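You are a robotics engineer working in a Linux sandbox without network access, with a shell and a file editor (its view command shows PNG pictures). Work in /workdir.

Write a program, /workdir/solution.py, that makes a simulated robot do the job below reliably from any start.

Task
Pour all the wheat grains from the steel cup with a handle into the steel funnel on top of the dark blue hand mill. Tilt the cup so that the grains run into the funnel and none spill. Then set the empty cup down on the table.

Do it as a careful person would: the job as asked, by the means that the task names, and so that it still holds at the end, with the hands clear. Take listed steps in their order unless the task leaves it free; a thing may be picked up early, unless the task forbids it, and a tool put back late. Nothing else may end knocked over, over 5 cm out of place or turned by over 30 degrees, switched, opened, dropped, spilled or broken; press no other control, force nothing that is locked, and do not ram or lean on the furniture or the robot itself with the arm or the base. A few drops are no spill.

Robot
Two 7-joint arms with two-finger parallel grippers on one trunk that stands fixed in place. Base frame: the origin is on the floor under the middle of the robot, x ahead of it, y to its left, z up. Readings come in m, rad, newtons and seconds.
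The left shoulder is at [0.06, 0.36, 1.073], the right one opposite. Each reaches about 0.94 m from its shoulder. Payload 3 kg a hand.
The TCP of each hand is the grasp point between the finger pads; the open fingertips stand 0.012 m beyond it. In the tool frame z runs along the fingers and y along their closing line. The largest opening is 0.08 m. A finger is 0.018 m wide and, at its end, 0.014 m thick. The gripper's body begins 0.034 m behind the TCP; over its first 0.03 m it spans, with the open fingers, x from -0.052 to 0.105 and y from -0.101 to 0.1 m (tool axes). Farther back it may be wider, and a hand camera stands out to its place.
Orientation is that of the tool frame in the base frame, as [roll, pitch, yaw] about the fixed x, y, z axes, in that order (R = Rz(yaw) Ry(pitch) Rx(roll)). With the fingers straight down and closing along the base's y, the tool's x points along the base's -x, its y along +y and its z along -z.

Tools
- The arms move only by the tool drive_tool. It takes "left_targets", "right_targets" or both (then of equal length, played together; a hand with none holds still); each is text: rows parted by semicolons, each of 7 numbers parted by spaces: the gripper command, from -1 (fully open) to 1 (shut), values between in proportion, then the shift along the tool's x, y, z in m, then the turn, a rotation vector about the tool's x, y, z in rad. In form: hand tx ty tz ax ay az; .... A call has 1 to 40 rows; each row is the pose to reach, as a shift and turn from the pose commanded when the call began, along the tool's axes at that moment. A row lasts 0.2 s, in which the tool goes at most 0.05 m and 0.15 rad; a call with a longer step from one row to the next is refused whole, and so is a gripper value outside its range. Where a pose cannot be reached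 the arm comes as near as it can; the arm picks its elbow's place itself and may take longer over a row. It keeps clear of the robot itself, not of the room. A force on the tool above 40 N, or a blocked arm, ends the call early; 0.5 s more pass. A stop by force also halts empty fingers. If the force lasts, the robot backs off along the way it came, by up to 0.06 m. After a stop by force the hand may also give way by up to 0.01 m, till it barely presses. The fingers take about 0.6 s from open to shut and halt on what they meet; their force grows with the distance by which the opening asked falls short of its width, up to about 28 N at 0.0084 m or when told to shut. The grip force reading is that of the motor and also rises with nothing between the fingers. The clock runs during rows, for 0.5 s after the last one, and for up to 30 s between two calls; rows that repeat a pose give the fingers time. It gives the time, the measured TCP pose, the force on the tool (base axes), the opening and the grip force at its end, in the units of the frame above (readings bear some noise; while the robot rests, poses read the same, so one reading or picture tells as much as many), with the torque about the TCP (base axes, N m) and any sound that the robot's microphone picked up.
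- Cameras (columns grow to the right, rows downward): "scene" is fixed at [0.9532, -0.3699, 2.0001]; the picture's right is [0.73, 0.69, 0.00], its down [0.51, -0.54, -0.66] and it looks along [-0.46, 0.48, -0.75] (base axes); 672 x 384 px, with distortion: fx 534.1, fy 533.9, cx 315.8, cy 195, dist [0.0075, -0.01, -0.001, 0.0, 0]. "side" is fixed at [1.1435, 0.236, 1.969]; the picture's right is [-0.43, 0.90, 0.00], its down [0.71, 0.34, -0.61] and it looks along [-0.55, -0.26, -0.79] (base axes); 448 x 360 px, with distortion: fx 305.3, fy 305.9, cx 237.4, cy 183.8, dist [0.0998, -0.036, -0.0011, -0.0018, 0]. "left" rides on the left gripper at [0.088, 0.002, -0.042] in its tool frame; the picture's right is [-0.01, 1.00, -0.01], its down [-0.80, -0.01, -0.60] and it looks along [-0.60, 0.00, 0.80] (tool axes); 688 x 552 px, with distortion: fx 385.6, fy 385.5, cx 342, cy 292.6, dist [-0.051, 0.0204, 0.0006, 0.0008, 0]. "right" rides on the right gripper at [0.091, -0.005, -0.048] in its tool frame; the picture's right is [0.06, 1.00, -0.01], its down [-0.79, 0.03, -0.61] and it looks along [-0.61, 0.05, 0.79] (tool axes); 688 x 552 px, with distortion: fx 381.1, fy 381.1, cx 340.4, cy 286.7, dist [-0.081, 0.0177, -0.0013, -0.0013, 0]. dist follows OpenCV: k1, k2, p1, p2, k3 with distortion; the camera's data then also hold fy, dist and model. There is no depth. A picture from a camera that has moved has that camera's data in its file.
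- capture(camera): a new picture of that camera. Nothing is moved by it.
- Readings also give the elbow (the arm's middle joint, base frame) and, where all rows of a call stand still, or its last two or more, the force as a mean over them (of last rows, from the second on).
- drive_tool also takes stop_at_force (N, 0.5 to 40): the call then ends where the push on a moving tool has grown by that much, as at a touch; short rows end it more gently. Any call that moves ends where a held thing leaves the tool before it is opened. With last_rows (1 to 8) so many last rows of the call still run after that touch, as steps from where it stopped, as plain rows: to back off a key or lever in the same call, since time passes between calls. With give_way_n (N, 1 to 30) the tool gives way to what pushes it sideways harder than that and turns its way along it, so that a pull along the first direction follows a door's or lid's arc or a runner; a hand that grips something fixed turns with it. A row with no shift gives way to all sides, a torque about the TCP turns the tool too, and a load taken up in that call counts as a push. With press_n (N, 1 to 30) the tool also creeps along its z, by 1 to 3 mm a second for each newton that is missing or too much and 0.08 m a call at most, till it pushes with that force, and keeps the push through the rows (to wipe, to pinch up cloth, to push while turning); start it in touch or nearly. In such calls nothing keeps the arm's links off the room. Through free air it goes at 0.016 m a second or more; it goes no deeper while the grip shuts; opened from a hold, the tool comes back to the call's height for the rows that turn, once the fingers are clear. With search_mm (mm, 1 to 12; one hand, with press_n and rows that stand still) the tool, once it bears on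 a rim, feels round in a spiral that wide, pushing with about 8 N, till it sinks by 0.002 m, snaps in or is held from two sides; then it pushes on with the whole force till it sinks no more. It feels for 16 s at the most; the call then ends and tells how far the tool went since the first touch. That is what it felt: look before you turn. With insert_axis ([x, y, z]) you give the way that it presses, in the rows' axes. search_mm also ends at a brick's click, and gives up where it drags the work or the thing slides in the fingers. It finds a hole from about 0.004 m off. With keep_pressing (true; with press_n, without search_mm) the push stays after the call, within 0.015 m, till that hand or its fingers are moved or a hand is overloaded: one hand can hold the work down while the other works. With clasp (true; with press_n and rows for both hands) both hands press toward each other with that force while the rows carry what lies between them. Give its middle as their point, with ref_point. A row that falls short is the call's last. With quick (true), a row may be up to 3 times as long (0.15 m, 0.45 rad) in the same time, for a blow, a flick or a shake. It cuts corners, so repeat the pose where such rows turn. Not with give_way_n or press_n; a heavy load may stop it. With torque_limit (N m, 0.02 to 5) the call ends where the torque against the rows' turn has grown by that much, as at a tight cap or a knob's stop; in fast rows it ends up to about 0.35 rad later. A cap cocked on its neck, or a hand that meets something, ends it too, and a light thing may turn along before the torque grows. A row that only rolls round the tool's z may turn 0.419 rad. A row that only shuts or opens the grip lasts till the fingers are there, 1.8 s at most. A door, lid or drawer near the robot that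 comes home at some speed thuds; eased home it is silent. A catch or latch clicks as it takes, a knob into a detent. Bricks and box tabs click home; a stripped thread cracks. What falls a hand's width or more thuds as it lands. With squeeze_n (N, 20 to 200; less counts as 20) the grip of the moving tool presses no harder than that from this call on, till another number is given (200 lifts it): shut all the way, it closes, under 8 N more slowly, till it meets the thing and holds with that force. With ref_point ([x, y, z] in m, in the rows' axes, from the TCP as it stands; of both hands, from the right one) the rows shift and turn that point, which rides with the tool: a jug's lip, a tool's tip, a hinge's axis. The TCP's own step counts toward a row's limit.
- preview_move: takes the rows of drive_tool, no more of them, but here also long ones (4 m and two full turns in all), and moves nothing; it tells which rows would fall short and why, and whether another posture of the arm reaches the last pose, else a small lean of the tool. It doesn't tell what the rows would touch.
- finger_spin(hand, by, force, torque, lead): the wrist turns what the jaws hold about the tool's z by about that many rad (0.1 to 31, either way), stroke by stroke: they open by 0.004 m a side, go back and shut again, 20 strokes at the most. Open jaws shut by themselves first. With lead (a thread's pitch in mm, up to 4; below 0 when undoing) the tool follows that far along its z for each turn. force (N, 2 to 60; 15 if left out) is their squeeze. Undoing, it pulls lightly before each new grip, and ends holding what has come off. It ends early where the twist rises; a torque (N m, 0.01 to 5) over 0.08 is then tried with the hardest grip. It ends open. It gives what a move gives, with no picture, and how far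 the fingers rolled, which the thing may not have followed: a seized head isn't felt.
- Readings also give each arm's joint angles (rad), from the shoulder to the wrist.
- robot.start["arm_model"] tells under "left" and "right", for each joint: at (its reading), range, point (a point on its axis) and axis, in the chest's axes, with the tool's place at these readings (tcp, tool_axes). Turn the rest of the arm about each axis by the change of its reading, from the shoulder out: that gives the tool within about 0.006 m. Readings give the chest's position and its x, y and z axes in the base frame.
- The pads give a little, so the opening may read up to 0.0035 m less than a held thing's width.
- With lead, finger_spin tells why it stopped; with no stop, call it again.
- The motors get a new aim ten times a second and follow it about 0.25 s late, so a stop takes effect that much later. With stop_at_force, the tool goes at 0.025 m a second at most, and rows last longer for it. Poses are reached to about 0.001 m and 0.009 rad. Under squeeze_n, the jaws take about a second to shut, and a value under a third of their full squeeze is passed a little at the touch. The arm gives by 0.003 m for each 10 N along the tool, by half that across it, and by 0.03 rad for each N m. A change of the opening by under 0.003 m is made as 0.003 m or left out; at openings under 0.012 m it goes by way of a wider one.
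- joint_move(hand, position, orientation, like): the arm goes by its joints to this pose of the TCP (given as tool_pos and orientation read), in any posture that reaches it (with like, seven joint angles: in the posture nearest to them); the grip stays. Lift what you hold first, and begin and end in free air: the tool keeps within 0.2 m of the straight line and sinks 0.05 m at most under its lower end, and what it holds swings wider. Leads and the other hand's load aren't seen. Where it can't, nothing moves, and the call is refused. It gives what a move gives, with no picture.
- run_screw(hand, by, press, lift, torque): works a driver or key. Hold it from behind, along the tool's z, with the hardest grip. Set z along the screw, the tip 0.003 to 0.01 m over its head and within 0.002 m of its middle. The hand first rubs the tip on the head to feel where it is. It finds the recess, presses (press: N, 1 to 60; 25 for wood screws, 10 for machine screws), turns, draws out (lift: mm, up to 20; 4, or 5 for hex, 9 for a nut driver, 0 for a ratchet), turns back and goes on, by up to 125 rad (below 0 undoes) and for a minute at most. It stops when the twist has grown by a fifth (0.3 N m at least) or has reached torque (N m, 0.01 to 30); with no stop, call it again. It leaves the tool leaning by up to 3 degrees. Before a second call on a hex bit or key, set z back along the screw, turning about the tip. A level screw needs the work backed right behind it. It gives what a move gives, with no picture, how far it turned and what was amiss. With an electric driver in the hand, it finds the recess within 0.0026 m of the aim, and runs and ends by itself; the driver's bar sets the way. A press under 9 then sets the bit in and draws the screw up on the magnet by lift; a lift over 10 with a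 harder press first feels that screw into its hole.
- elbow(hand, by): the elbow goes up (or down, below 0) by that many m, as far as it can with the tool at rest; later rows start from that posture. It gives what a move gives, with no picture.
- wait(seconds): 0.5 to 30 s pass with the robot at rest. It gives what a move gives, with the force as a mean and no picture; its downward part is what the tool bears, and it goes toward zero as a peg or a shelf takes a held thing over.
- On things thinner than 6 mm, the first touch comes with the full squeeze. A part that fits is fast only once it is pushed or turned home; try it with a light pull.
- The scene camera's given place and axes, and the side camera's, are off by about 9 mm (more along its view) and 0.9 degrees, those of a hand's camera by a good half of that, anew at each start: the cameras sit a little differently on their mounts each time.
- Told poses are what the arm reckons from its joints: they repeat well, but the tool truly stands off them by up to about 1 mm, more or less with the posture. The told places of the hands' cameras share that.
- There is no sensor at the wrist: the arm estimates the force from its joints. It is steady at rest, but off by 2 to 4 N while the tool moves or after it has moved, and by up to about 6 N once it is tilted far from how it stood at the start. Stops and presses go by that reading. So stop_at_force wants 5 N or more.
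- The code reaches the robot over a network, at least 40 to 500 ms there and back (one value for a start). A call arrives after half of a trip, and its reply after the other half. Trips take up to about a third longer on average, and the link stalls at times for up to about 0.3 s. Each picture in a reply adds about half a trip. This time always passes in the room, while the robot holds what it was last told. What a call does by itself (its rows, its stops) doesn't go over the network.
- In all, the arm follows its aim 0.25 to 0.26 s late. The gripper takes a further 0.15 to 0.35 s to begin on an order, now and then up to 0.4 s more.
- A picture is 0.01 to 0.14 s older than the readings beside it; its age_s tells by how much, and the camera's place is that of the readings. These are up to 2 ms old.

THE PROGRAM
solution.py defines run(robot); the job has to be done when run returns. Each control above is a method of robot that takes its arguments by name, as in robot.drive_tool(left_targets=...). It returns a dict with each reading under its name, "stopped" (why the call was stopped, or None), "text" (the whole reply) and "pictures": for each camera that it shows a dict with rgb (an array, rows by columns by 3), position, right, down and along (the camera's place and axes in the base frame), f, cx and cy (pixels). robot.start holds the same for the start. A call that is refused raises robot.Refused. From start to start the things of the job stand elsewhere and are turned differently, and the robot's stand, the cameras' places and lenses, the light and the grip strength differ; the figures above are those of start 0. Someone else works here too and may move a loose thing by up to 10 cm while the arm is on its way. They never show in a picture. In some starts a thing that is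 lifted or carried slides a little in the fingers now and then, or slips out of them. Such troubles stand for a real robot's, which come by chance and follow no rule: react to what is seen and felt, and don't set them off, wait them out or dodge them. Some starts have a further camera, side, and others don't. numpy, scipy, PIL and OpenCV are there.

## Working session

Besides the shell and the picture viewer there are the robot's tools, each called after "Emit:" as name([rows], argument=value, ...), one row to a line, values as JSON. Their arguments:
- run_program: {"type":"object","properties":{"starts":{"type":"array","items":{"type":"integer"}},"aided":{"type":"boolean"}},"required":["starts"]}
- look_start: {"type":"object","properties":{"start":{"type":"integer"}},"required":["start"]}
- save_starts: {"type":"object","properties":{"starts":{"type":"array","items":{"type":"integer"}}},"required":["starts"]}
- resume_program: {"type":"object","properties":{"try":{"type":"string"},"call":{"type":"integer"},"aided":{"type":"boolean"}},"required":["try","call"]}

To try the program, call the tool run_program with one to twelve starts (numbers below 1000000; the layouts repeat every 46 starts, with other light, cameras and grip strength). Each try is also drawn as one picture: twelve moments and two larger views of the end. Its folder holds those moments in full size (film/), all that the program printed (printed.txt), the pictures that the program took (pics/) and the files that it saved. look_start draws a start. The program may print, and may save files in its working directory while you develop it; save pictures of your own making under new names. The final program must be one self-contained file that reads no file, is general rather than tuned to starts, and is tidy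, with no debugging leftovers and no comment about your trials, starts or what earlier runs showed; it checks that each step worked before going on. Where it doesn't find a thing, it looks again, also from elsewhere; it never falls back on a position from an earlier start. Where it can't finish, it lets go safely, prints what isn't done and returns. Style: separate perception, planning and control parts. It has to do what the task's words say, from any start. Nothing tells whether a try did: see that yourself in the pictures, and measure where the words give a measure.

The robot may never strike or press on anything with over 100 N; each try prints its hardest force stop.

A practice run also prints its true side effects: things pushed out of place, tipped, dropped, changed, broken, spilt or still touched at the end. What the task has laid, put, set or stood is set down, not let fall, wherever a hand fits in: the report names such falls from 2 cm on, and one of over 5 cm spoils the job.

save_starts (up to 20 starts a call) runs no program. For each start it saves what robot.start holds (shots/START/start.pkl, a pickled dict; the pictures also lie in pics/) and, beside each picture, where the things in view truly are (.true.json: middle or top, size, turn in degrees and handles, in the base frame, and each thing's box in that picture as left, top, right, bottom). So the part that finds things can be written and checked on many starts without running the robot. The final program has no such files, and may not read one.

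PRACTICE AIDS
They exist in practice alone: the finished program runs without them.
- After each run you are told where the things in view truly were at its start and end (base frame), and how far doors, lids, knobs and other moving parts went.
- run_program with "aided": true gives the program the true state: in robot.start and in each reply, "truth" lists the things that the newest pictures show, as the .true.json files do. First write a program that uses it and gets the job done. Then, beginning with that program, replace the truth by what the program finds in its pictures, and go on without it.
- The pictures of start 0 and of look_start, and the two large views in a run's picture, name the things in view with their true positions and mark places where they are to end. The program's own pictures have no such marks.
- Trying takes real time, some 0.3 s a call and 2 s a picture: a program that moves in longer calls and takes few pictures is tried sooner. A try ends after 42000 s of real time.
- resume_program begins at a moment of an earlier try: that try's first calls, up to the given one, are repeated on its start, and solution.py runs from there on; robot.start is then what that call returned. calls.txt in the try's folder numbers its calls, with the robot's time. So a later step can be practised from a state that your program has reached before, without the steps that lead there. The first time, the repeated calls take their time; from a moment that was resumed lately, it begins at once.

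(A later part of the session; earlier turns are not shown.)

```bash
cd /workdir && cat src/b_perception.py
```

```text
# --------------------------------------------------------------------------------------
# Perception
# --------------------------------------------------------------------------------------

def camera_pose(picture):
    axes = np.transpose([picture[name] for name in ("right", "down", "along")])
    return frame(Rotation.from_matrix(axes).as_matrix(), picture["position"])


def tool_pose(reading, name):
    return frame(Rotation.from_euler("xyz", reading[f"{name}_orientation"]).as_matrix(),
                 reading[f"{name}_tool_pos"])


class View:
    """A picture that is read at points in space."""

    def __init__(self, picture, pose=None):
        self.rgb = picture["rgb"].astype(np.float32)
        self.pose = camera_pose(picture) if pose is None else pose
        self.eye = self.pose[:3, 3]
        self.focal = np.array([picture["f"], picture.get("fy", picture["f"])])
        self.middle = np.array([picture["cx"], picture["cy"]])
        self.distortion = picture.get("dist", np.zeros(5))
        self.hidden = np.zeros(self.rgb.shape[:2], np.uint8)

    def pixels(self, points):
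        local = place(inv(self.pose), points)
        x, y = np.moveaxis(local[..., :2] / local[..., 2:].clip(1e-4), -1, 0)
        k1, k2, p1, p2, k3 = self.distortion
        square = x * x + y * y
        near = square < 2
        gain = np.polyval([k3, k2, k1, 1], square.clip(0, 2))
        bent = [x * gain + near * (2 * p1 * x * y + p2 * (square + 2 * x * x)),
                y * gain + near * (2 * p2 * x * y + p1 * (square + 2 * y * y))]
        return (np.stack(bent, -1) * self.focal + self.middle).clip(-1e4, 1e4).astype(np.float32)

    def pixel_size(self, point):
        return norm(point - self.eye) / self.focal[0]

    def without(self, corners):
        """This view, less the convex body with these corners and what lies behind it."""
        view = copy(self)
        outline = cv2.convexHull(self.pixels(corners).astype(np.int32))
        view.hidden = cv2.fillConvexPoly(self.hidden.copy(), outline, 1)
        return view

    def read(self, points, blur=0.0):
        """The logarithms of red, green and blue at the points; NaN where they aren't seen."""
        sigma = max(0.8, blur / self.pixel_size(points.reshape(-1, 3).mean(0)))
        tones = np.log(cv2.GaussianBlur(self.rgb, (0, 0), sigma) + 10)
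        tones[self.hidden > 0] = np.nan
        pixels = self.pixels(points).reshape(-1, points.shape[-2], 2)
        return cv2.remap(tones, pixels, None, cv2.INTER_LINEAR, borderValue=[np.nan] * 3).reshape(points.shape)


class HandCamera:
    """A hand's camera, whose place is corrected by where it sees the finger pads."""

    def __init__(self, start, name):
        picture = start["pictures"][name]
        told = inv(tool_pose(start, name)) @ camera_pose(picture)
        view, inner = View(picture, told), start[f"{name}_finger_gap"] / 2
        backs = np.array([[0.007, side * (inner + 0.0103), z]
                          for side in (-1, 1) for z in np.linspace(-0.0055, 0.011, 12)])
        tips = np.array([[0.007, side * (inner + y), 0.0112]
                         for side in (-1, 1) for y in np.linspace(0.003, 0.013, 6)])
        outward = np.sign(backs) * [0, 1, 0]
        error = np.zeros(3)
        for reach, count, step in ((0.021, 29, 0.0012), (0.002, 17, 0.0004)):
            errors = error + cube(reach, count)[:, None]
            across = view.read(errors + backs + step * outward) - view.read(errors + backs - step * outward)
            along = view.read(errors + tips + step * UP) - view.read(errors + tips - step * UP)
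            merit = across.min(2).clip(-1, 1).mean(1) + 0.5 * np.abs(along).max(2).clip(0, 0.7).mean(1)
            error = errors[np.nan_to_num(merit).argmax(), 0]
        self.told = told
        self.mount = shift(*-error) @ told if np.nanmax(merit) > 0.5 else told

    def view(self, picture, gap=None):
        """A picture of this camera; given the gap between the fingers, these are left out."""
        tool = camera_pose(picture) @ inv(self.told)
        view = View(picture, tool @ self.mount)
        for side in () if gap is None else (-1, 1):
            outline = [(-0.002, 0.014), (0.018, 0.014), (0.04, -0.035), (-0.002, -0.035)]
            finger = [[x, side * (gap / 2 + y), z] for x in (-0.011, 0.011) for y, z in outline]
            view = view.without(place(tool, finger))
        return view


def blueness(tones):
    return tones[..., 2] - tones[..., 0]


def locate_mill(views):
    """Roughly where the funnel is: over the dark blue column that the views agree on."""
    tops = lattice(np.arange(0.3, 1.1, 0.012), np.arange(-0.8, 0.8, 0.012), [WORKTOP + MILL_HEIGHT])
    columns = tops - np.linspace(0.12, 0.36, 13)[:, None] * UP
    votes = []
    for view in views:
        tones = view.read(columns, blur=0.006)
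        blue = (4 * (blueness(tones) + 0.1)).clip(0, 1) * (tones[..., 0] < np.log(110))
        votes.append(np.where(np.isnan(blue), 0.3, blue).mean(-1))
    merit = ndimage.gaussian_filter(np.mean(votes, 0), 1)
    return tops.reshape(-1, 3)[merit.argmax()] if merit.max() > 0.45 else None


def mill_pose(views, top):
    """The funnel's frame, turned so that the crank's grip lies on a dark bar."""
    poses = shift(*top) @ yaws(360)
    bar = np.linspace(*MILL_PARTS["crank grip"][:2], 8)
    merit = 0
    for view in views:
        on, left, right = (view.read(place(poses, bar + [0, y, 0]), blur=0.004)[..., 1] for y in (0, 0.025, -0.025))
        merit = merit + np.nan_to_num(np.minimum(left, right) - on).clip(0, 1).sum(1)
    return poses[ndimage.gaussian_filter1d(merit, 2, mode="wrap").argmax()]


def ring_merit(tone, inner, outer):
    """For each cell of a top view: how surely the tone rises between two radii round it, up to 1."""
    first, second = (np.array([np.roll(tone, -np.rint(spoke * radius).astype(int), (0, 1))
                               for spoke in spokes(24)[:, :2]]) for radius in (inner, outer))
    return np.tanh(np.nan_to_num(second - first) / 0.3).mean(0)


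def peaks(plane, merit, least):
    """The points of a plane at the two highest peaks of a merit, as far as the arms reach."""
    tops = (merit == ndimage.maximum_filter(merit, 27)) & (merit > least) & (plane[..., 0] < 0.95)
    return list(plane[tops][np.argsort(-merit[tops])][:2])


def locate_cups(views, table):
    """Roughly where the views show a dark round mouth of the cup's size, best first."""
    cell = 0.003
    plane = lattice(np.arange(0.2, 1.05, cell), np.arange(-0.9, 0.9, cell), [table + CUP_HEIGHT])[:, :, 0]
    merit = 0
    for view in views:
        light = view.read(plane, blur=0.002).mean(-1)
        rise = ring_merit(light, (CUP_RADIUS - 0.009) / cell, (CUP_RADIUS + 0.003) / cell)
        merit = merit + ndimage.maximum_filter(rise.clip(0) ** 3, 7)
    return peaks(plane, ndimage.gaussian_filter(merit, 1.5), 0.4)


def locate_newcomers(earlier, views, table):
    """Roughly where something darker than before now lies on the table, best first."""
    plane = lattice(np.arange(0.2, 1.05, 0.005), np.arange(-0.9, 0.9, 0.005), [table + CUP_RADIUS])[:, :, 0]
    darker = sum(np.nan_to_num(old.read(plane) - new.read(plane) - 0.1)[..., 0].clip(0, 0.5)
                 for old, new in zip(earlier, views))
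    return peaks(plane, ndimage.gaussian_filter(darker, 5), 0.12)


@dataclass
class Rim:
    """A level round edge, across which a certain mix of red, green and blue rises outward."""
    radius: float
    mix: tuple

    def find(self, view, near, reach):
        """The middle of this rim, within reach of a point, or None."""
        cell = self.radius / 24
        span = np.arange(-reach - self.radius, reach + self.radius, cell)
        heights = np.arange(-0.04, 0.04, 0.04 * norm(near - view.eye))
        planes = np.moveaxis(near + lattice(span, span, heights), 2, 0)
        merit = np.array([ring_merit(tone, 22.5, 25) for tone in view.read(planes, blur=0.6 * cell) @ self.mix])
        middle = guess = planes.reshape(-1, 3)[merit.argmax()]
        tolerance = max(self.radius / 80, 0.6 * view.pixel_size(guess))

        def misses(trial, points):
            eye, rays = view.eye - trial, points - view.eye
            return (norm(eye[:2] - rays[:, :2] * eye[2] / rays[:, 2:], axis=1) - self.radius) / tolerance

        for band in self.radius * np.array([0.12, 0.06, 0.05]):
            points = self.trace(view, middle, band)
            middle = least_squares(lambda trial: np.r_[misses(trial, points), 10 * (trial - guess)],
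                                   middle, loss="cauchy", x_scale=0.1).x
        return middle if np.sum(np.abs(misses(middle, points)) < 1.5) > 66 else None

    def trace(self, view, middle, band):
        """Up to 120 points on the clearest edge in a band along the rim."""
        points = middle + spokes(120)[:, None] * (self.radius + np.linspace(-band, band, 41))[:, None]
        tone = view.read(points, blur=band / 12) @ self.mix
        rise = np.nan_to_num(tone[:, 8:] - tone[:, :-8])
        return points[np.arange(120), rise.argmax(1) + 4][np.isfinite(tone).all(1) & (rise.max(1) > 0.1)]


CUP_RIM = Rim(CUP_INNER_RADIUS, (0, 0, 1))  # from the dark inside to the bright steel
FUNNEL_RIM = Rim(FUNNEL_RADIUS - 0.001, (1, 0, -1))  # from grey steel to reddish wood


def cup_pose(views, body, least=0.37):
    """The frame of the cup's body, turned about its axis to where a steel rod sticks out, or None."""
    poses = body @ yaws(360)
    rods = place(poses, np.concatenate(np.linspace(HANDLE_LINE[:-1], HANDLE_LINE[1:], 3, False, axis=1)))
    hull = place(body, np.r_[CUP_RADIUS * spokes(24), CUP_FOOT_RADIUS * spokes(24) - CUP_HEIGHT * UP])
    merit = 0
    for view in views:
        across = np.cross(np.gradient(rods, axis=1), unit(rods - view.eye))
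        strips = rods[:, :, None] + unit(across)[:, :, None] * np.linspace(-0.01, 0.01, 21)[:, None]
        tones = view.without(hull).read(strips, blur=0.0007)
        rod, flanks = tones[:, :, 6:15], np.array([tones[:, :, :3].mean(2), tones[:, :, -3:].mean(2)])
        greyer = blueness(rod).mean(-1) - blueness(flanks).max(0)
        glint = rod[..., 2].max(-1) - flanks[..., 2].max(0)
        steel = np.nan_to_num(np.tanh((2 * greyer.clip(0) + glint.clip(0)) / 0.7), nan=0.25)
        merit = merit + np.average(steel, 1, norm(across, axis=-1)) / len(views)
    merit = ndimage.gaussian_filter1d(merit, 1.5, mode="wrap")
    return poses[merit.argmax()] if merit.max() > least else None


def cup_outline(eye):
    """The edges of the cup's body as seen from a place in its frame.

    For the rim's inner edge, its outer edge, the foot and the walls: points on the edge,
    the way across it at each, and how much of the picture's edge each stands for.
    """
    ring, heel = spokes(72), (CUP_HEEL - CUP_HEIGHT) * UP
    half = np.arccos(np.clip((CUP_RADIUS + eye[2] * np.tan(CUP_TAPER)) / norm(eye[:2]), -1, 1))
    front = np.abs(wrap(bearing(ring.T) - bearing(eye))) < half
    sides = turn("z", bearing(eye) + [[-half], [half]])[:, :3, 0]

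    def edge(points, steps, rounding=0.0):
        rays = points - eye
        across = np.cross(steps, rays) * np.copysign(norm(rays, axis=1) ** -2, rays[:, 2])[:, None]
        return points + rounding * unit(across), unit(across), norm(across, axis=1)

    def arc(radius, shown, middle=0.0, rounding=0.0):
        return edge(radius * ring[shown] + middle, np.cross(UP, radius * ring[shown]) * 5 * DEG, rounding)

    walls, down = np.linspace(CUP_RADIUS * sides, CUP_FOOT_RADIUS * sides + heel, 20, retstep=True)
    walls = walls[:20 if 0 < half < np.pi else 0]
    return (arc(CUP_INNER_RADIUS, np.full(72, unit(eye)[2] > 0.15)),
            arc(CUP_RADIUS, front | (eye[2] > 0)),
            arc(CUP_FOOT_RADIUS - CUP_HEEL, front == (eye[2] > heel[2]), heel, CUP_HEEL),
            edge(walls.reshape(-1, 3), np.tile(down, (len(walls), 1))))


def outline_merit(view, cup, poses, step):
    """For poses near that of a cup: how well its outline then lies on edges in the view, up to 1."""
    edges = cup_outline(place(inv(cup), view.eye)[0])
    points, across, lengths = map(np.concatenate, zip(*edges))
    kinds = np.repeat(range(4), [len(edge[0]) for edge in edges])
    inside, outside = view.read(place(poses, [[points - step * across], [points + step * across]]), blur=step / 2)
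    rise = outside - inside
    found = np.tanh(np.where(kinds == 0, rise[..., 2] / 0.4, np.abs(rise).max(-1) / 0.25))
    weights = lengths * np.take([1, 0.6, 0.3, 0.3], kinds) * (np.isfinite(found).mean(0) + 0.05)
    return np.average(np.nan_to_num(found, nan=0.5), 1, weights)


def fit_cup(views, cup, pivot, leeway, steps):
    """The pose near that of a cup which lays its outline best on the views' edges, and its merit.

    Each row of leeway is a shift and turn in the pivot's frame by which the cup may be off.
    Mixtures of these are drawn at random, ever closer round the best and with finer steps.
    """
    mean, spread, best = np.zeros(len(leeway)), np.eye(len(leeway)), cup
    dice = np.random.default_rng(0)
    for step in steps:
        draws = dice.multivariate_normal(mean, spread, 700)
        shifts, turns = np.hsplit(draws @ leeway, 2)
        poses = pivot @ frame(Rotation.from_rotvec(turns).as_matrix(), shifts) @ inv(pivot) @ cup
        merit = np.mean([outline_merit(view, best, poses, step) for view in views], 0)
        ranks = np.argsort(0.03 * norm(draws, axis=1) - merit)
        mean, spread, best = draws[ranks[:5]].mean(0), 1.5 * np.cov(draws[ranks[:35]].T), poses[ranks[0]]
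    return best, merit[ranks[0]]


def refit_cup(views, cup, reach, steps):
    """A fit of the cup where it may be off by about reach in any way."""
    pivot = cup @ shift(0, 0, -CUP_HEIGHT / 2)
    return fit_cup(views, cup, pivot, reach * np.diag([1, 1, 1, 10, 10, 0])[:5], steps)


def fallen_cup(views, near):
    """The pose of the cup near a point, however it lies, or None."""
    fits = [(shift(*near) @ yaw @ turn("y", tilt * DEG) @ shift(0, 0, CUP_HEIGHT / 2 + ahead), 0)
            for yaw in yaws(10) for tilt, ahead in ((20, 0), (50, 0), (85, -0.025), (85, 0.025))]
    for reach, steps, kept in ((0.022, np.geomspace(0.01, 0.004, 3), 14), (0.008, np.geomspace(0.004, 0.002, 4), 3),
                               (0.003, np.geomspace(0.002, 0.001, 5), 1)):
        fits = sorted((refit_cup(views, cup, reach, steps) for cup, _ in fits), key=lambda fit: -fit[1])[:kept]
    body, merit = fits[0]
    return cup_pose(views, body, 1 - merit) if merit > 0.55 else None


def cup_again(view, cup):
    """The cup's pose as a new view shows it; None if it is no longer about where it was."""
    if tilt_of(cup) < DEG:
        middle = CUP_RIM.find(view, cup[:3, 3], 0.03)
        seen = None if middle is None else frame(cup[:3, :3], middle)
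    else:
        seen, merit = refit_cup([view], cup, 0.003, np.geomspace(0.002, 0.001, 5))
        seen = seen if merit > 0.55 else None
    return seen if seen is not None and apart(seen, cup)[0] < 0.012 else None


def cup_in_hand(view, tool, held):
    """The cup's pose in the tool's frame, where it may have slid or turned from held; None if unseen."""
    leeway = block_diag(np.diag([0.005, 0.001, 0.008]), [3 * DEG * np.cross(held[:3, 2], [0, 1, 0]), [0, 9 * DEG, 0]])
    cup, merit = fit_cup([view], tool @ held, tool, leeway, np.geomspace(0.0015, 0.0006, 6))
    return inv(tool) @ cup if merit > 0.57 and apart(cup, tool @ held)[1] < 25 * DEG else None


def holds_grain(view, vessel, radius):
    """Whether the floor of cup or funnel, as far as it shows in the mouth, is grainy or has brown patches."""
    floor = spokes(60) * np.linspace(0.004, 0.024, 12)[:, None, None] - 0.078 * UP
    eye = place(inv(vessel), view.eye)[0]
    in_mouth = norm(floor + (eye - floor) * floor[..., 2:] / (floor[..., 2:] - eye[2]), axis=-1) < radius - 0.003
    fine, coarse = (view.read(place(vessel, floor), blur)[in_mouth] for blur in (0.0008, 0.002))
    brown = blueness(fine) < np.nanmedian(blueness(fine)) - 0.3
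    return np.nanmedian(np.abs(fine - coarse)[:, 0]) > 0.018 or brown.mean() > 0.02


def table_edges(view, mill):
    """Long straight steps in the table's plane, square to the mill, as (outward direction, distance)."""
    distances = np.arange(0.1, 0.9, 0.004)
    lines = lattice(distances, np.arange(-0.8, 0.8, 0.02), [-MILL_HEIGHT])[:, :, 0]
    for quarter in range(4):
        frames = [mill @ turn("z", (90 * quarter + skew) * DEG) for skew in range(-7, 8)]
        tones = view.read(np.array([place(axes, lines) for axes in frames]))
        tones = ndimage.grey_closing(np.nan_to_num(tones), (1, 5, 1, 1)) + 0 * tones  # closes the seams
        step = np.tanh(np.nan_to_num(tones[:, 4:] - tones[:, :-4]) / 0.2)
        merit = np.abs(ndimage.uniform_filter1d(step, 31, 2, mode="constant")).max((2, 3))
        for skew, line in np.argwhere((merit > 0.72) & (merit == ndimage.maximum_filter(merit, (29, 21)))):
            yield frames[skew][:2, 0], distances[line]


def bare_table(view, mill):
    """Points on the table top, and how far the plain, bare wood reaches round each."""
    cell = 0.004
    top = lattice(np.arange(0.2, 1.1, cell), np.arange(-0.8, 0.8, cell), [table_height(mill)])[:, :, 0]
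    from_mill = top[..., :2] - mill[:2, 3]
    tones = ndimage.grey_closing(np.nan_to_num(view.read(top)), (5, 5, 1))
    tones = ndimage.grey_opening(tones, (5, 5, 1))
    plain = (ndimage.morphological_gradient(tones, (3, 3, 1)).max(-1) < 0.16) & (tones[..., 0] > 0)
    for outward, distance in table_edges(view, mill):
        plain &= from_mill @ outward < distance - 0.01
    wood = np.median(blueness(tones)[plain & (norm(from_mill, axis=-1) < 0.4)])
    plain &= np.abs(blueness(tones) - wood) < 0.35
    return top.reshape(-1, 3), cell * ndimage.distance_transform_edt(plain).ravel()
```

```bash
cd /workdir && cat dev/hooks.py dev/x_lay.py dev/x_pinch.py dev/build.sh dev/ed.py dev/dig2.py dev/digest.py; ls dev; ls
```

```text
# ---- dev hooks
import pickle as _pk, time as _time, functools as _ft, os as _os
_LOG=open('log.txt','w'); _S={'truth':None,'n':0,'t':0}
np.set_printoptions(precision=3,suppress=True,linewidth=200)
def _log(*a): print('%6.1f'%_S['t'],*a,file=_LOG,flush=True)
def _pack(a):
    if isinstance(a,View):
        d=dict(a.__dict__); d['rgb']=cv2.imencode('.png',a.rgb.astype(np.uint8))[1]; d['hidden']=cv2.imencode('.png',a.hidden)[1]; return ('view',d)
    if isinstance(a,Rim): return 'CUP' if a.radius<0.05 else 'FUNNEL'
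    if isinstance(a,list): return [_pack(x) for x in a]
    return a
def _tr(k):
    t=[t for t in _S['truth'] or [] if k in t['name']]; return t[0] if t else None
def _rec(name,f):
    def g(*a):
        r=f(*a); _S['n']+=1; _os.makedirs('rec',exist_ok=True)
        _pk.dump((name,[_pack(x) for x in a],None if name=='bare_table' else r,_S['truth']),open('rec/%03d_%s.pkl'%(_S['n'],name),'wb'))
        c=_tr('wheat'); h=_tr('hopper'); note=''
        if r is None: note='NONE'
        elif name=='find':
            note=str(r)
            if a[0].radius>0.05 and h: note+=' funnel err %s'%((r-[*h['centre'][:2],h['foot_top_z'][1]])*1000).round(1)
            elif a[0].radius<0.05 and c:
                y=c['yaw']*DEG; note+=' cup err %s'%((r-[c['centre'][0]-0.0235*np.cos(y),c['centre'][1]-0.0235*np.sin(y),c['foot_top_z'][1]])*1000).round(1)
        elif name=='cup_pose': note='yaw %.0f true %s'%(bearing(r[:3,0])/DEG,c and c['yaw'])
        elif name=='cup_in_hand': note='tilt %.1f true %s err %s rot %s pos %s'%(tilt_of(a[1]@r)/DEG,c and c['tilt'],c and ((place(a[1]@r,[[0.0235,0,-0.0425]])[0]-c['centre'])*1000).round(),(Rotation.from_matrix(r[:3,:3]@a[2][:3,:3].T).as_rotvec()/DEG).round(1),(inv(r)[:3,3]*1000).round(1))
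        elif name in('fallen_cup','cup_again'): note='tilt %.1f true %s err %s'%(tilt_of(r)/DEG,c and c['tilt'],c and ((place(r,[[0.0235,0,-0.0425]])[0]-c['centre'])*1000).round())
        elif name.startswith('locate_'): note='%s true %s'%(r,c and (c['centre'],c['tilt']))
        elif name=='holds_grain': note=str(r)
        _log('SEE',_S['n'],name,note); return r
    return g
Rim.find=_rec('find',Rim.find)
for _n in ('fallen_cup','cup_again','locate_newcomers','cup_pose','cup_in_hand','holds_grain','locate_cups','bare_table'): globals()[_n]=_rec(_n,globals()[_n])
_plan=plan
def plan(*a):
    p=_plan(*a); _S['mill']=a[3]
    _log('PLAN',p and '%s ease %.2f cost %.2f side %d pitch %d ang %d spot %s'%(p.arm.name,p.ease,p.cost,p.grip.side,round(np.arcsin(-p.grip.tool[2,2])/DEG),round(-p.grip.side*bearing(p.grip.tool[:3,3])/DEG)%360,None if p.spot is None else p.spot[:3,3]))
    return p
class _Spy:
    def __init__(s,r): s._r=r; s.start=r.start; s.Refused=r.Refused
    def __getattr__(s,n):
        f=getattr(s._r,n)
        def g(**k):
            try: r=f(**k)
            except s.Refused as e: _log('REFUSED',n,e); raise
            if n=='capture': _S['truth']=r.get('truth'); return r
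            _S['t']=r.get('time_s',_S['t'])
            h=k.get('hand') or ('left' if 'left_targets' in k else 'right')
            ex={a:b for a,b in r.items() if not a.startswith(('left_','right_','chest')) and a not in('text','truth','pictures','time_s') and 'allow' not in a and b}
            _log(n[:5],h[0],np.array(r[h+'_tool_pos']),'q',np.round(r[h+'_joint angles'],2),'dq %.2f'%np.abs(np.subtract(k['like'],r[h+'_joint angles'])).max() if 'like' in k else '','room %.3f'%Arm(s.start,h).room(np.array([r[h+'_joint angles']]),_S['mill'])[0] if 'mill' in _S else '','gap',r[h+'_finger_gap'],'F',np.round(r[h+'_contact_force']),ex or '')
            return r
        return g
_run=run
def run(robot): _run(_Spy(robot))
_cr=Hold.can_reach
def _cr2(self,poses):
    r=_cr(self,poses)
    if not r: _log('CANTREACH')
    return r
Hold.can_reach=_cr2


_pour=Hold.pour; _sd=Hold.set_down; _S['lays']=None
def _pd(self):
    _pour(self); _S['lays']=0
Hold.pour=_pd
def _lay(self,choices):
    if _S['lays'] is None or _S['lays']>=4 or self.cup()[2,3]<self.home[2,3]+0.06: return _sd(self,choices)
    rng=np.random.default_rng(); hand=self.hand; P,M=_S['job'].table
    spots=list(islice(free_spots([hand.arm],self.home,self.mill,(P,(M-0.02)*(P[:,0]<0.62))),4))
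    move=next(filter(None,(best_of(moves(self.options(),spots[i][rng.integers(3)::3],self.mill)) for i in rng.permutation(len(spots)))),None)
    if not move: _log('LAY nomove',len(spots))
    if not move or not self.carry(move.way): return _sd(self,choices)
    self.check(); _S['lays']+=1; _log('LAY here')
    hand.drive([shift(0,0,0.04)@hand.aim]); hand.set_jaws(0.016); hand.pause(1)
Hold.set_down=_lay
_do=Job.do
def _do2(self):
    _S['job']=self; return _do(self)
Job.do=_do2
_st=stands
def stands(cup,mill): return _st(cup,mill) and (_S['lays'] is None or _S['lays']>=4 or _S['t']>600)


def _grip(angle, side, lean, f, pitch=80*DEG):
    depth = 0.034 * np.sin(pitch) - 0.019 * np.cos(pitch) - 0.002
    reach = depth + FINGERTIP; rise = f*reach*(1-np.cos(lean)); slant=(reach-rise)*np.tan(lean)
    wall = turn("z", angle) @ shift(CUP_INNER_RADIUS, -0.001 * side, 0) @ turn("y", CUP_TAPER)
    pinch = shift(0, 0, -depth) @ turn("yz", [-np.pi / 2 - pitch, -side * np.pi / 2])
    return Grip(wall @ pinch, wall @ turn("y", lean) @ shift(slant / 2, 0, rise) @ pinch, slant, side)
def _lay(hand,hold,mill):
    c=hold.cup(); h=bearing(-(hand.pose[:3,3]-c[:3,3])) if tilt_of(c)<15*DEG else bearing(c[:3,2])
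    R=turn('z',h)@turn('y',58*DEG-tilt_of(c))@turn('z',-h)@frame(c[:3,:3])
    g=shift(*_S['mid'][:2],table_height(mill)+0.052)@R@shift(0,0,0.0425)@hold.grip.tool
    hand.drive([shift(0,0,0.04)@g,g],speed=0.06); hand.set_jaws(0.08); hand.drive([g@shift(0,0,-0.07),shift(0,0,0.1)@g@shift(0,0,-0.07)],speed=0.06)
def run(robot):
    robot=_Spy(robot); job=Job(robot); job.do(); mill=job.mill; rng=np.random.default_rng(); out=open('res.txt','w')
    arms=[h.arm for h in job.hands]; P,M=job.table; _S['mid']=P[(M.clip(0,0.13)-0.1*norm(P[:,:2]-[0.5,0.15],axis=1)-(P[:,0]>0.62)).argmax()]
    CF=CONFIGS; order=rng.permutation(len(CF)); k=0; g0=grips
    for n in range(COUNT):
        cup,_=job.find_cup(); lying=tilt_of(cup)>50*DEG
        lean,f,ramp=CF[order[k%len(CF)]]
        globals()['grips']=(lambda c:[(_grip(bearing(c[2]),s,lean*DEG,f),0) for s in (1,-1)]) if lying else (lambda c:[(Grip.at(a*DEG,s,80*DEG),0.3*(c@turn('z',a*DEG))[0,0]*-1) for a in (90,-90) for s in (1,-1)])
        pick=best_of(sum((picks(a,cup,mill) for a in arms),[]))
        if pick is None: print('nopick',lean,file=out,flush=True); k+=1; continue
        hand=job.hands[arms.index(pick.arm)]; job.rest(but=hand); hand.set_jaws(min(0.08,APPROACH_GAP+pick.grip.slant)); hand.travel(pick.ready,mill)
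        hold=Hold(hand,pick,cup,mill,0); path=pick_path(cup@pick.grip.entry); hand.drive(path[:2]); hand.drive(path[2:3],stop_at_force=7)
        if ramp and lying:
            N=12; up=hand.aim[2,:3]*ramp; rows=[[1-2*hand.opening*(1-s)/0.08,*(up*max(0,(s-0.4)/0.6)),0,0,0] for s in np.arange(1,N+1)/N]
            r=robot.drive_tool(**{hand.name+'_targets':'; '.join(' '.join('%.5f'%v for v in row) for row in rows)}); hand.note(r); hand.opening=0; hand.aim=hand.pose if hand.stopped else shift(0,0,ramp)@hand.aim
        else: hand.set_jaws(0)
        g1=hand.gap; hand.drive([shift(0,0,0.03)@hand.aim]*3,speed=0.025); g2=hand.gap; seen=hand.pinches() and hold.check()
        if lying:
            k+=1; print('lean',lean,'f',f,'ramp',ramp,'tilt0 %d'%(tilt_of(cup)/DEG),'gaps %.1f %.1f'%(g1*1000,g2*1000),'seen',seen,'depth %.0f'%(hold.grip.depth()*1000),'rot %.0f'%(apart(hold.grip.tool,pick.grip.tool)[1]/DEG),'n',_S['n'],file=out,flush=True)
        if hand.pinches(): hold.lift(); _lay(hand,hold,mill)
        else: hand.set_jaws(0.05); hand.drive([shift(0,0,0.1)@hand.aim])
CONFIGS=[(50,1,0),(50,0.6,0),(62,0.7,0),(50,0.6,0.02),(62,0.7,0.02),(42,0.6,0)]; COUNT=9
#!/bin/bash
cd /workdir; cat src/[a-d]_*.py > solution.py; [ "$1" = final ] || cat dev/hooks.py >> solution.py; python3 -m py_compile solution.py && wc -l solution.py
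def sub(f,a,b):
    s=open(f).read(); assert s.count(a)==1,(f,a,s.count(a)); open(f,'w').write(s.replace(a,b))
def cut(f,a,b,new):
    s=open(f).read(); assert s.count(a)==1,(a,s.count(a)); i=s.index(a); j=s.index(b,i) if b else len(s); open(f,'w').write(s[:i]+new+s[j:])
A,B,C,D=['/workdir/src/'+n+'.py' for n in ('a_head','b_perception','c_plan','d_control')]
import sys,glob,re
for d in sorted(glob.glob(f'/workdir/runs/{sys.argv[1]}_start*')):
    print('==',d[-12:]); on=False; last=None
    for l in open(d+'/log.txt'):
        on|=' LAY ' in l or 'left the tool' in l
        if not on: continue
        if ' LAY ' in l: print('\n ',l[6:].strip(),end='')
        elif 'fallen_cup' in l and l.split()[3:8]!=last: print('\n     fallen',' '.join(l.split()[2:3]+l.split()[4:]),end='')
        elif 'PLAN' in l: print(' |',l[12:].strip()[:28],end='')
        elif 'gap 0.00' in l or 'gap 0.01' in l or 'gap 0.02' in l or 'gap 0.0 ' in l:
            g=float(re.search(r'gap (\S+)',l).group(1))*1000; F=re.search(r'F \[(.*?)\]',l).group(1).split()
            if g!=last or abs(float(F[2]))>6: print(' g%.1f/F%s'%(g,F[2]),end='')
            last=g
        elif 'cup_in_hand' in l:
            m=re.search(r'tilt (\S+) true (\S+).*pos \[(.*)\]',l); print(' NONE#'+l.split()[2] if not m else ' d%d(%.0f/%s)'%(-float(m.group(3).split()[2]),float(m.group(1)),m.group(2)),end='')
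        if "'stopped'" in l and 'as much as was asked' not in l: print(' STOP',l.split("'stopped':")[1][:90],end='')
    print()
import sys,glob,re,numpy as np
for d in sorted(sum((glob.glob(f'/workdir/runs/{r}_start*') for r in sys.argv[1:]),[]),key=lambda d:(d.split('/')[-1][:3],int(d.split('start')[-1]))):
    print('==',d.split('/')[-1],open(d+'/printed.txt').read().replace('The wheat is in the funnel and the empty cup stands on the table.','OK').replace('\n',' '),end='')
    gap=0; room=9; last=None
    for l in open(d+'/log.txt'):
        m=re.search(r'gap ([\d.]+)',l); gap=float(m.group(1)) if m else gap
        m=re.search(r'room (-?[\d.]+)',l); room=min(room,float(m.group(1))) if m else room
        if 'funnel err' in l: print(' F'+l.split('funnel err')[1].strip(),end='')
        if 'find NONE' in l: print(' find:NONE#'+l.split()[2],end='')
        if 'cup_pose' in l:
            m=re.search(r'yaw (\S+) true (\S+)',l)
            if not m: print(' yaw:NONE#'+l.split()[2],end='')
            elif m.group(2)!='None':
                e=(float(m.group(1))-float(m.group(2))+180)%360-180
                if abs(e)>4: print(' yawerr %d#%s'%(e,l.split()[2]),end='')
        if 'PLAN' in l: print('\n  ',l[12:].strip().replace('spot None','POUR'),'::',end=''); last=None
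        if 'cup_in_hand' in l:
            m=re.search(r'tilt (\S+) true (\S+).*pos \[(.*)\]',l)
            if gap!=last: print(' g%.1f'%(gap*1000),end=''); last=gap
            if not m: print(' NONE#'+l.split()[2],end='')
            else:
                e=0 if m.group(2)=='None' else float(m.group(1))-float(m.group(2))
                print(' %d%s'%(-float(m.group(3).split()[2]),'(%+d°#%s)'%(e,l.split()[2]) if abs(e)>3 else ''),end='')
        if 'fallen_cup' in l or ('cup_again' in l and 'true 0 ' not in l): print('\n     ',' '.join(l.split()[2:]),end='')
        if 'CANTREACH' in l: print(' CANTREACH',end='')
        if ' LAY ' in l: print(l[6:].rstrip(),end='')
        if 'REFUSED' in l: print(' REFUSED',l[20:110].strip(),end='')
        if "'stopped'" in l and 'as much as was asked' not in l: print(' STOP',l.split("'stopped':")[1][:90],end='')
        if 'sound' in l: print(' SOUND',l.split("sound")[1][:50].strip(),end='')
    print('\n   min room',room)
base.py
build.sh
cam.py
dig2.py
digest.py
drv.py
ed.py
fing.py
fing2.py
geo.py
hooks.py
kin.py
lib.py
lip.py
mont.py
n_fall.py
n_fit.py
overview.py
py
reach.py
show.py
solution_009.py
src_009
src_016
src_020
src_022
t_coarse.py
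t_eval.py
t_fall.py
t_fall2.py
t_grain.py
t_hand.py
t_model.py
t_neg.py
t_plan.py
t_rect.py
t_resc2.py
t_rescue.py
t_sw3.py
t_sw4.py
t_swing.py
t_swing2.py
t_yaw.py
v_drop.py
v_end.py
v_fall.py
v_fall2.py
v_fit.py
v_path.py
v_prof.py
x_drop.py
x_drop2.py
x_grip.py
x_grip2.py
x_grip3.py
x_grip4.py
x_lay.py
x_pinch.py
x_stat.py
x_stat3.py
__pycache__
dev
pics
runs
shots
solution.py
src
start0
viz
```

```bash
cd /workdir && cat runs/027_start*/res.txt | sort | head -80; grep -h "stopped" runs/027_start*/log.txt | grep -v "as much as was asked" | cut -c1-260 | head -30; ls runs | tail -15
```

```text
lean 42 f 0.6 ramp 0 tilt0 86 gaps 15.3 4.4 seen False depth 28 rot 0 n 136
lean 42 f 0.6 ramp 0 tilt0 86 gaps 16.0 3.0 seen False depth 28 rot 0 n 62
lean 42 f 0.6 ramp 0 tilt0 86 gaps 17.0 3.0 seen False depth 28 rot 0 n 89
lean 42 f 0.6 ramp 0 tilt0 86 gaps 20.2 5.7 seen True depth 29 rot 5 n 96
lean 42 f 0.6 ramp 0 tilt0 87 gaps 13.6 2.7 seen False depth 28 rot 0 n 78
lean 50 f 0.6 ramp 0 tilt0 85 gaps 20.0 5.6 seen True depth 35 rot 11 n 127
lean 50 f 0.6 ramp 0 tilt0 86 gaps 23.8 22.0 seen False depth 28 rot 0 n 107
lean 50 f 0.6 ramp 0 tilt0 86 gaps 24.6 5.3 seen True depth 32 rot 19 n 102
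lean 50 f 0.6 ramp 0 tilt0 86 gaps 25.0 5.5 seen True depth 31 rot 16 n 68
lean 50 f 0.6 ramp 0 tilt0 87 gaps 20.8 5.3 seen False depth 28 rot 0 n 72
lean 50 f 0.6 ramp 0.02 tilt0 84 gaps 4.1 4.1 seen True depth 31 rot 20 n 108
lean 50 f 0.6 ramp 0.02 tilt0 85 gaps 3.2 3.2 seen True depth 28 rot 15 n 92
lean 50 f 0.6 ramp 0.02 tilt0 86 gaps 2.9 2.9 seen True depth 37 rot 14 n 84
lean 50 f 0.6 ramp 0.02 tilt0 86 gaps 3.0 3.0 seen False depth 28 rot 0 n 101
lean 50 f 0.6 ramp 0.02 tilt0 86 gaps 5.0 5.0 seen True depth 33 rot 18 n 59
lean 50 f 0.6 ramp 0.02 tilt0 87 gaps 23.2 23.2 seen False depth 28 rot 0 n 80
lean 50 f 1 ramp 0 tilt0 85 gaps 20.9 5.3 seen True depth 33 rot 20 n 117
lean 50 f 1 ramp 0 tilt0 86 gaps 18.7 4.2 seen True depth 24 rot 8 n 119
lean 50 f 1 ramp 0 tilt0 86 gaps 24.3 4.5 seen True depth 28 rot 12 n 83
lean 50 f 1 ramp 0 tilt0 87 gaps 17.5 6.0 seen True depth 21 rot 16 n 90
lean 50 f 1 ramp 0 tilt0 87 gaps 25.8 5.6 seen True depth 29 rot 13 n 89
lean 62 f 0.7 ramp 0 tilt0 85 gaps 31.2 5.8 seen True depth 23 rot 21 n 68
lean 62 f 0.7 ramp 0 tilt0 86 gaps 18.3 5.7 seen True depth 30 rot 15 n 104
lean 62 f 0.7 ramp 0 tilt0 86 gaps 23.2 22.5 seen False depth 28 rot 0 n 44
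lean 62 f 0.7 ramp 0 tilt0 86 gaps 23.4 2.9 seen True depth 22 rot 15 n 90
lean 62 f 0.7 ramp 0 tilt0 86 gaps 27.5 3.5 seen True depth 27 rot 21 n 77
lean 62 f 0.7 ramp 0 tilt0 87 gaps 22.8 2.6 seen False depth 28 rot 0 n 105
lean 62 f 0.7 ramp 0 tilt0 89 gaps 28.6 23.4 seen False depth 28 rot 0 n 114
lean 62 f 0.7 ramp 0.02 tilt0 85 gaps 3.7 3.5 seen True depth 16 rot 20 n 95
lean 62 f 0.7 ramp 0.02 tilt0 86 gaps 2.7 2.7 seen True depth 20 rot 2 n 99
lean 62 f 0.7 ramp 0.02 tilt0 86 gaps 2.9 2.8 seen True depth 11 rot 15 n 123
lean 62 f 0.7 ramp 0.02 tilt0 86 gaps 4.8 4.8 seen True depth 17 rot 7 n 74
lean 62 f 0.7 ramp 0.02 tilt0 86 gaps 4.9 4.8 seen False depth 28 rot 0 n 84
lean 62 f 0.7 ramp 0.02 tilt0 87 gaps 2.7 2.7 seen True depth 19 rot 18 n 110
nopick 42
nopick 42
nopick 50
nopick 50
nopick 50
 725.4 drive l [0.565 0.368 0.966] q [ 0.2   0.19  0.04  2.18 -0.86  1.26 -1.79]  room 0.070 gap 0.0027 F [ 0. -0.  3.] {'stopped': 'stopped in row 16 (left hand): the force on the tool passed its limit at 51 N (the readings are from after the stop); the comma
 447.9 drive l [0.518 0.462 0.964] q [ 0.04  0.19  0.02  2.18 -0.74  1.4   0.43]  room 0.064 gap 0.0029 F [-2.  0.  8.] {'stopped': 'stopped in row 12 (left hand): the force on the tool passed its limit at 58 N (the readings are from after the stop); the comma
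 750.3 drive l [0.566 0.399 0.946] q [ 0.23  0.35 -0.27  1.91 -0.08  1.42  0.98]  room 0.072 gap 0.0053 F [-1.  0.  2.] {'stopped': 'stopped in row 4 (left hand): the held thing left the tool; the commanded pose is now the measured one', 'stops so far': '1, th
 836.3 drive l [0.506 0.473 0.969] q [-0.05  0.43 -0.21  1.78  0.04  1.82  1.01]  room 0.070 gap 0.0028 F [-1. -1. 11.] {'stopped': 'stopped in row 15 (left hand): the force on the tool passed its limit at 52 N (the readings are from after the stop); the comma
 491.7 drive l [0.55  0.253 0.954] q [ 0.2   0.11  0.12  2.24 -0.43  1.    0.26]  room 0.091 gap 0.0035 F [ 0. -2.  0.] {'stopped': 'stopped in row 5 (left hand): the held thing left the tool; the commanded pose is now the measured one', 'stopped in row 5 (lef
 499.2 drive l [0.641 0.348 0.965] q [ 0.2   0.42  0.04  1.83 -0.74  1.38  0.21]  room 0.068 gap 0.0032 F [-0. -0. -0.] {'stopped': 'stopped in row 16 (left hand): the force on the tool passed its limit at 46 N (the readings are from after the stop); the comma
 760.0 drive l [0.614 0.264 0.952] q [ 0.39  0.34 -0.16  1.89 -0.18  1.21  0.53]  room 0.091 gap 0.0037 F [-0. -0.  0.] {'stopped': 'stopped in row 11 (left hand): the held thing left the tool; the commanded pose is now the measured one', 'stops so far': '1, t
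 860.2 drive l [0.612 0.341 0.952] q [ 0.28  0.44  0.01  1.86 -0.77  1.48 -2.13]  room 0.033 gap 0.03 F [ 0. -1. -1.] {'stopped': 'stopped in row 1 (left hand): the force on the tool passed its limit at 40 N (the readings are from after the stop); the commande
 824.4 drive l [0.638 0.35  1.019] q [ 0.11  0.35 -0.02  1.7  -0.22  1.45 -1.68]  room 0.153 gap 0.0 F [-1.  2.  2.] {'stopped': 'stopped in row 5 (left hand): the held thing left the tool; the commanded pose is now the measured one', 'stopped in row 5 (left h
 222.4 drive l [0.502 0.4   1.002] q [-0.15 -0.18 -0.06  2.47  0.44  0.96  0.03]  room 0.146 gap 0.0 F [-3.  1. -0.] {'stopped': 'stopped in row 4 (left hand): the held thing left the tool; the commanded pose is now the measured one', 'stopped in row 4 (left h
025_start56
025_start57
025_start64
026_start51
026_start52
026_start54
026_start56
026_start57
026_start64
027_start109
027_start116
027_start117
027_start118
027_start123
027_start57
```

```bash
cd /workdir && grep -B5 -A2 "passed its limit" runs/027_start*/log.txt | cut -c1-210 | sed 's/runs.027_//'
```

```text
start116/log.txt- 712.1 drive l [0.668 0.303 0.929] q [ 0.14  0.43  0.05  1.85 -0.45  1.06 -2.08]  room 0.072 gap 0.0798 F [1. 0. 2.] 
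start116/log.txt- 715.6 drive l [0.668 0.303 0.949] q [ 0.13  0.4   0.06  1.84 -0.44  1.09 -2.1 ]  room 0.092 gap 0.0027 F [ 1. -0. -0.] 
start116/log.txt- 718.3 drive l [0.668 0.303 0.979] q [ 0.13  0.36  0.06  1.82 -0.43  1.14 -2.12]  room 0.122 gap 0.0027 F [ 1. -0.  0.] 
start116/log.txt- 718.3 SEE 110 cup_in_hand tilt 30.8 true 31 err [-4.  3.  2.] rot [-0.1 18.3 -0. ] pos [-11.8 -32.4 -18.7]
start116/log.txt- 721.2 drive l [0.669 0.304 1.051] q [ 0.13  0.29  0.08  1.74 -0.4   1.29 -2.18]  room 0.147 gap 0.0027 F [0. 1. 0.] 
start116/log.txt: 725.4 drive l [0.565 0.368 0.966] q [ 0.2   0.19  0.04  2.18 -0.86  1.26 -1.79]  room 0.070 gap 0.0027 F [ 0. -0.  3.] {'stopped': 'stopped in row 16 (left hand): the force on the too
start116/log.txt- 727.5 drive l [0.564 0.368 0.966] q [ 0.2   0.19  0.04  2.18 -0.85  1.26 -1.79]  room 0.070 gap 0.0796 F [ 1. -0.  2.] {'stops so far': '1, the hardest at 51 N'}
start116/log.txt- 731.3 drive l [0.567 0.314 1.091] q [ 0.27  0.07  0.1   2.01 -0.76  1.54 -1.93]  room 0.112 gap 0.0796 F [ 2. -1.  1.] {'stops so far': '1, the hardest at 51 N'}
--
start117/log.txt- 437.9 drive l [0.491 0.402 0.929] q [ 0.03 -0.02 -0.02  2.48 -0.44  0.91  0.32]  room 0.074 gap 0.0799 F [-0.  0.  2.] 
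start117/log.txt- 439.7 drive l [0.495 0.403 0.939] q [ 0.03 -0.03 -0.02  2.46 -0.46  0.93  0.34]  room 0.081 gap 0.0234 F [ 0.  5. 25.] 
start117/log.txt- 442.1 drive l [0.492 0.402 0.959] q [ 0.03 -0.08 -0.02  2.46 -0.41  0.98  0.28]  room 0.104 gap 0.0029 F [-2. -0.  1.] 
start117/log.txt- 442.1 SEE 90 cup_in_hand tilt 28.3 true 28 err [1. 4. 3.] rot [-0.  14.6 -0. ] pos [-10.3  32.9 -22.2]
start117/log.txt- 444.8 drive l [0.491 0.402 1.045] q [ 0.04 -0.21 -0.01  2.36 -0.36  1.2   0.2 ]  room 0.191 gap 0.0029 F [0. 1. 2.] 
start117/log.txt: 447.9 drive l [0.518 0.462 0.964] q [ 0.04  0.19  0.02  2.18 -0.74  1.4   0.43]  room 0.064 gap 0.0029 F [-2.  0.  8.] {'stopped': 'stopped in row 12 (left hand): the force on the too
start117/log.txt- 450.3 drive l [0.518 0.463 0.964] q [ 0.04  0.19  0.02  2.18 -0.74  1.4   0.43]  room 0.064 gap 0.0799 F [-0.  0.  2.] {'stops so far': '1, the hardest at 58 N'}
start117/log.txt- 453.9 drive l [0.545 0.412 1.086] q [ 0.11  0.12  0.06  1.96 -0.67  1.69  0.3 ]  room 0.186 gap 0.0798 F [-1.  1.  1.] {'stops so far': '1, the hardest at 58 N'}
--
start117/log.txt- 824.2 drive l [0.587 0.398 0.928] q [ 0.05  0.34 -0.15  1.96  0.09  1.23  1.17]  room 0.073 gap 0.0799 F [-1. -1.  2.] {'stops so far': '1, the hardest at 58 N'}
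start117/log.txt- 827.8 drive l [0.589 0.398 0.951] q [ 0.05  0.3  -0.15  1.94  0.09  1.27  1.16]  room 0.096 gap 0.0029 F [ 0. -2.  9.] {'stops so far': '1, the hardest at 58 N'}
start117/log.txt- 830.2 drive l [0.587 0.398 0.978] q [ 0.05  0.27 -0.15  1.92  0.08  1.35  1.18]  room 0.122 gap 0.0028 F [-1.  0.  3.] {'stops so far': '1, the hardest at 58 N'}
start117/log.txt- 830.2 SEE 123 cup_in_hand tilt 29.3 true 28 err [-4.  2.  1.] rot [-0.4 15.  -0.1] pos [-12.   33.6 -11.4]
start117/log.txt- 832.6 drive l [0.587 0.398 1.056] q [ 0.06  0.19 -0.15  1.81  0.06  1.52  1.19]  room 0.201 gap 0.0028 F [-1.  1.  0.] {'stops so far': '1, the hardest at 58 N'}
start117/log.txt: 836.3 drive l [0.506 0.473 0.969] q [-0.05  0.43 -0.21  1.78  0.04  1.82  1.01]  room 0.070 gap 0.0028 F [-1. -1. 11.] {'stopped': 'stopped in row 15 (left hand): the force on the too
start117/log.txt- 839.1 drive l [0.506 0.473 0.969] q [-0.05  0.43 -0.21  1.78  0.04  1.82  1.01]  room 0.070 gap 0.0799 F [ 0. -0.  6.] {'stops so far': '2, the hardest at 58 N'}
start117/log.txt- 842.5 drive l [0.559 0.486 1.094] q [-0.08  0.52 -0.21  1.3   0.04  2.22  0.98]  room 0.194 gap 0.0798 F [0. 0. 5.] {'stops so far': '2, the hardest at 58 N'}
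--
start118/log.txt- 488.0 drive l [0.55  0.254 0.935] q [ 0.2   0.15  0.12  2.25 -0.45  0.97  0.28]  room 0.071 gap 0.0795 F [0. 0. 2.] 
start118/log.txt- 490.0 drive l [0.553 0.254 0.943] q [ 0.2   0.14  0.12  2.24 -0.47  0.98  0.3 ]  room 0.078 gap 0.0275 F [ 2.  3. 21.] 
start118/log.txt- 491.7 drive l [0.55  0.253 0.954] q [ 0.2   0.11  0.12  2.24 -0.43  1.    0.26]  room 0.091 gap 0.0035 F [ 0. -2.  0.] {'stopped': 'stopped in row 5 (left hand): the held thing left t
start118/log.txt- 491.7 SEE 77 cup_in_hand tilt 33.6 true 32 err [3. 3. 5.] rot [-2.  20.9 -0.3] pos [ -9.1  33.5 -26.9]
start118/log.txt- 494.9 drive l [0.551 0.254 1.051] q [ 0.2  -0.02  0.13  2.14 -0.36  1.22  0.16]  room 0.188 gap 0.0035 F [ 2. -1. -1.] 
start118/log.txt: 499.2 drive l [0.641 0.348 0.965] q [ 0.2   0.42  0.04  1.83 -0.74  1.38  0.21]  room 0.068 gap 0.0032 F [-0. -0. -0.] {'stopped': 'stopped in row 16 (left hand): the force on the too
start118/log.txt- 501.4 drive l [0.64  0.348 0.966] q [ 0.2   0.42  0.04  1.83 -0.74  1.38  0.21]  room 0.068 gap 0.08 F [ 0. -1.  1.] {'stops so far': '1, the hardest at 46 N'}
start118/log.txt- 505.1 drive l [0.648 0.295 1.095] q [ 0.27  0.36  0.08  1.59 -0.68  1.68  0.09]  room 0.198 gap 0.08 F [-0. -3.  1.] {'stops so far': '1, the hardest at 46 N'}
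--
start118/log.txt- 849.9 drive l [0.644 0.262 0.952] q [ 0.26  0.41  0.06  1.82 -0.57  1.25 -2.12]  room 0.068 gap 0.003 F [ 1. -0. -1.] {'stops so far': '1, the hardest at 46 N'}
start118/log.txt- 852.5 drive l [0.644 0.262 0.983] q [ 0.26  0.37  0.06  1.8  -0.56  1.3  -2.15]  room 0.099 gap 0.003 F [-0. -1. -0.] {'stops so far': '1, the hardest at 46 N'}
start118/log.txt- 852.5 SEE 101 cup_in_hand NONE
start118/log.txt- 855.4 drive l [0.644 0.262 1.057] q [ 0.26  0.3   0.07  1.72 -0.54  1.44 -2.23]  room 0.173 gap 0.003 F [ 0. -0. -1.] {'stops so far': '1, the hardest at 46 N'}
start118/log.txt- 858.8 drive l [0.612 0.341 0.952] q [ 0.28  0.44  0.01  1.86 -0.77  1.48 -2.13]  room 0.033 gap 0.003 F [ 0. -1.  0.] {'stops so far': '1, the hardest at 46 N'}
start118/log.txt: 860.2 drive l [0.612 0.341 0.952] q [ 0.28  0.44  0.01  1.86 -0.77  1.48 -2.13]  room 0.033 gap 0.03 F [ 0. -1. -1.] {'stopped': 'stopped in row 1 (left hand): the force on the tool p
start118/log.txt- 864.0 drive l [0.626 0.285 1.094] q [ 0.35  0.38  0.05  1.6  -0.74  1.79 -2.29]  room 0.174 gap 0.0795 F [ 0. -3.  1.] {'stops so far': '2, the hardest at 46 N'}
start118/log.txt- 866.2 joint l [0.512 0.373 1.318] q [ 0.25 -0.11 -0.06  1.58 -0.46  1.97 -1.48] dq 0.07 room 0.342 gap 0.0795 F [ 1. -1.  0.] {'stops so far': '2, the hardest at 46 N'}
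```

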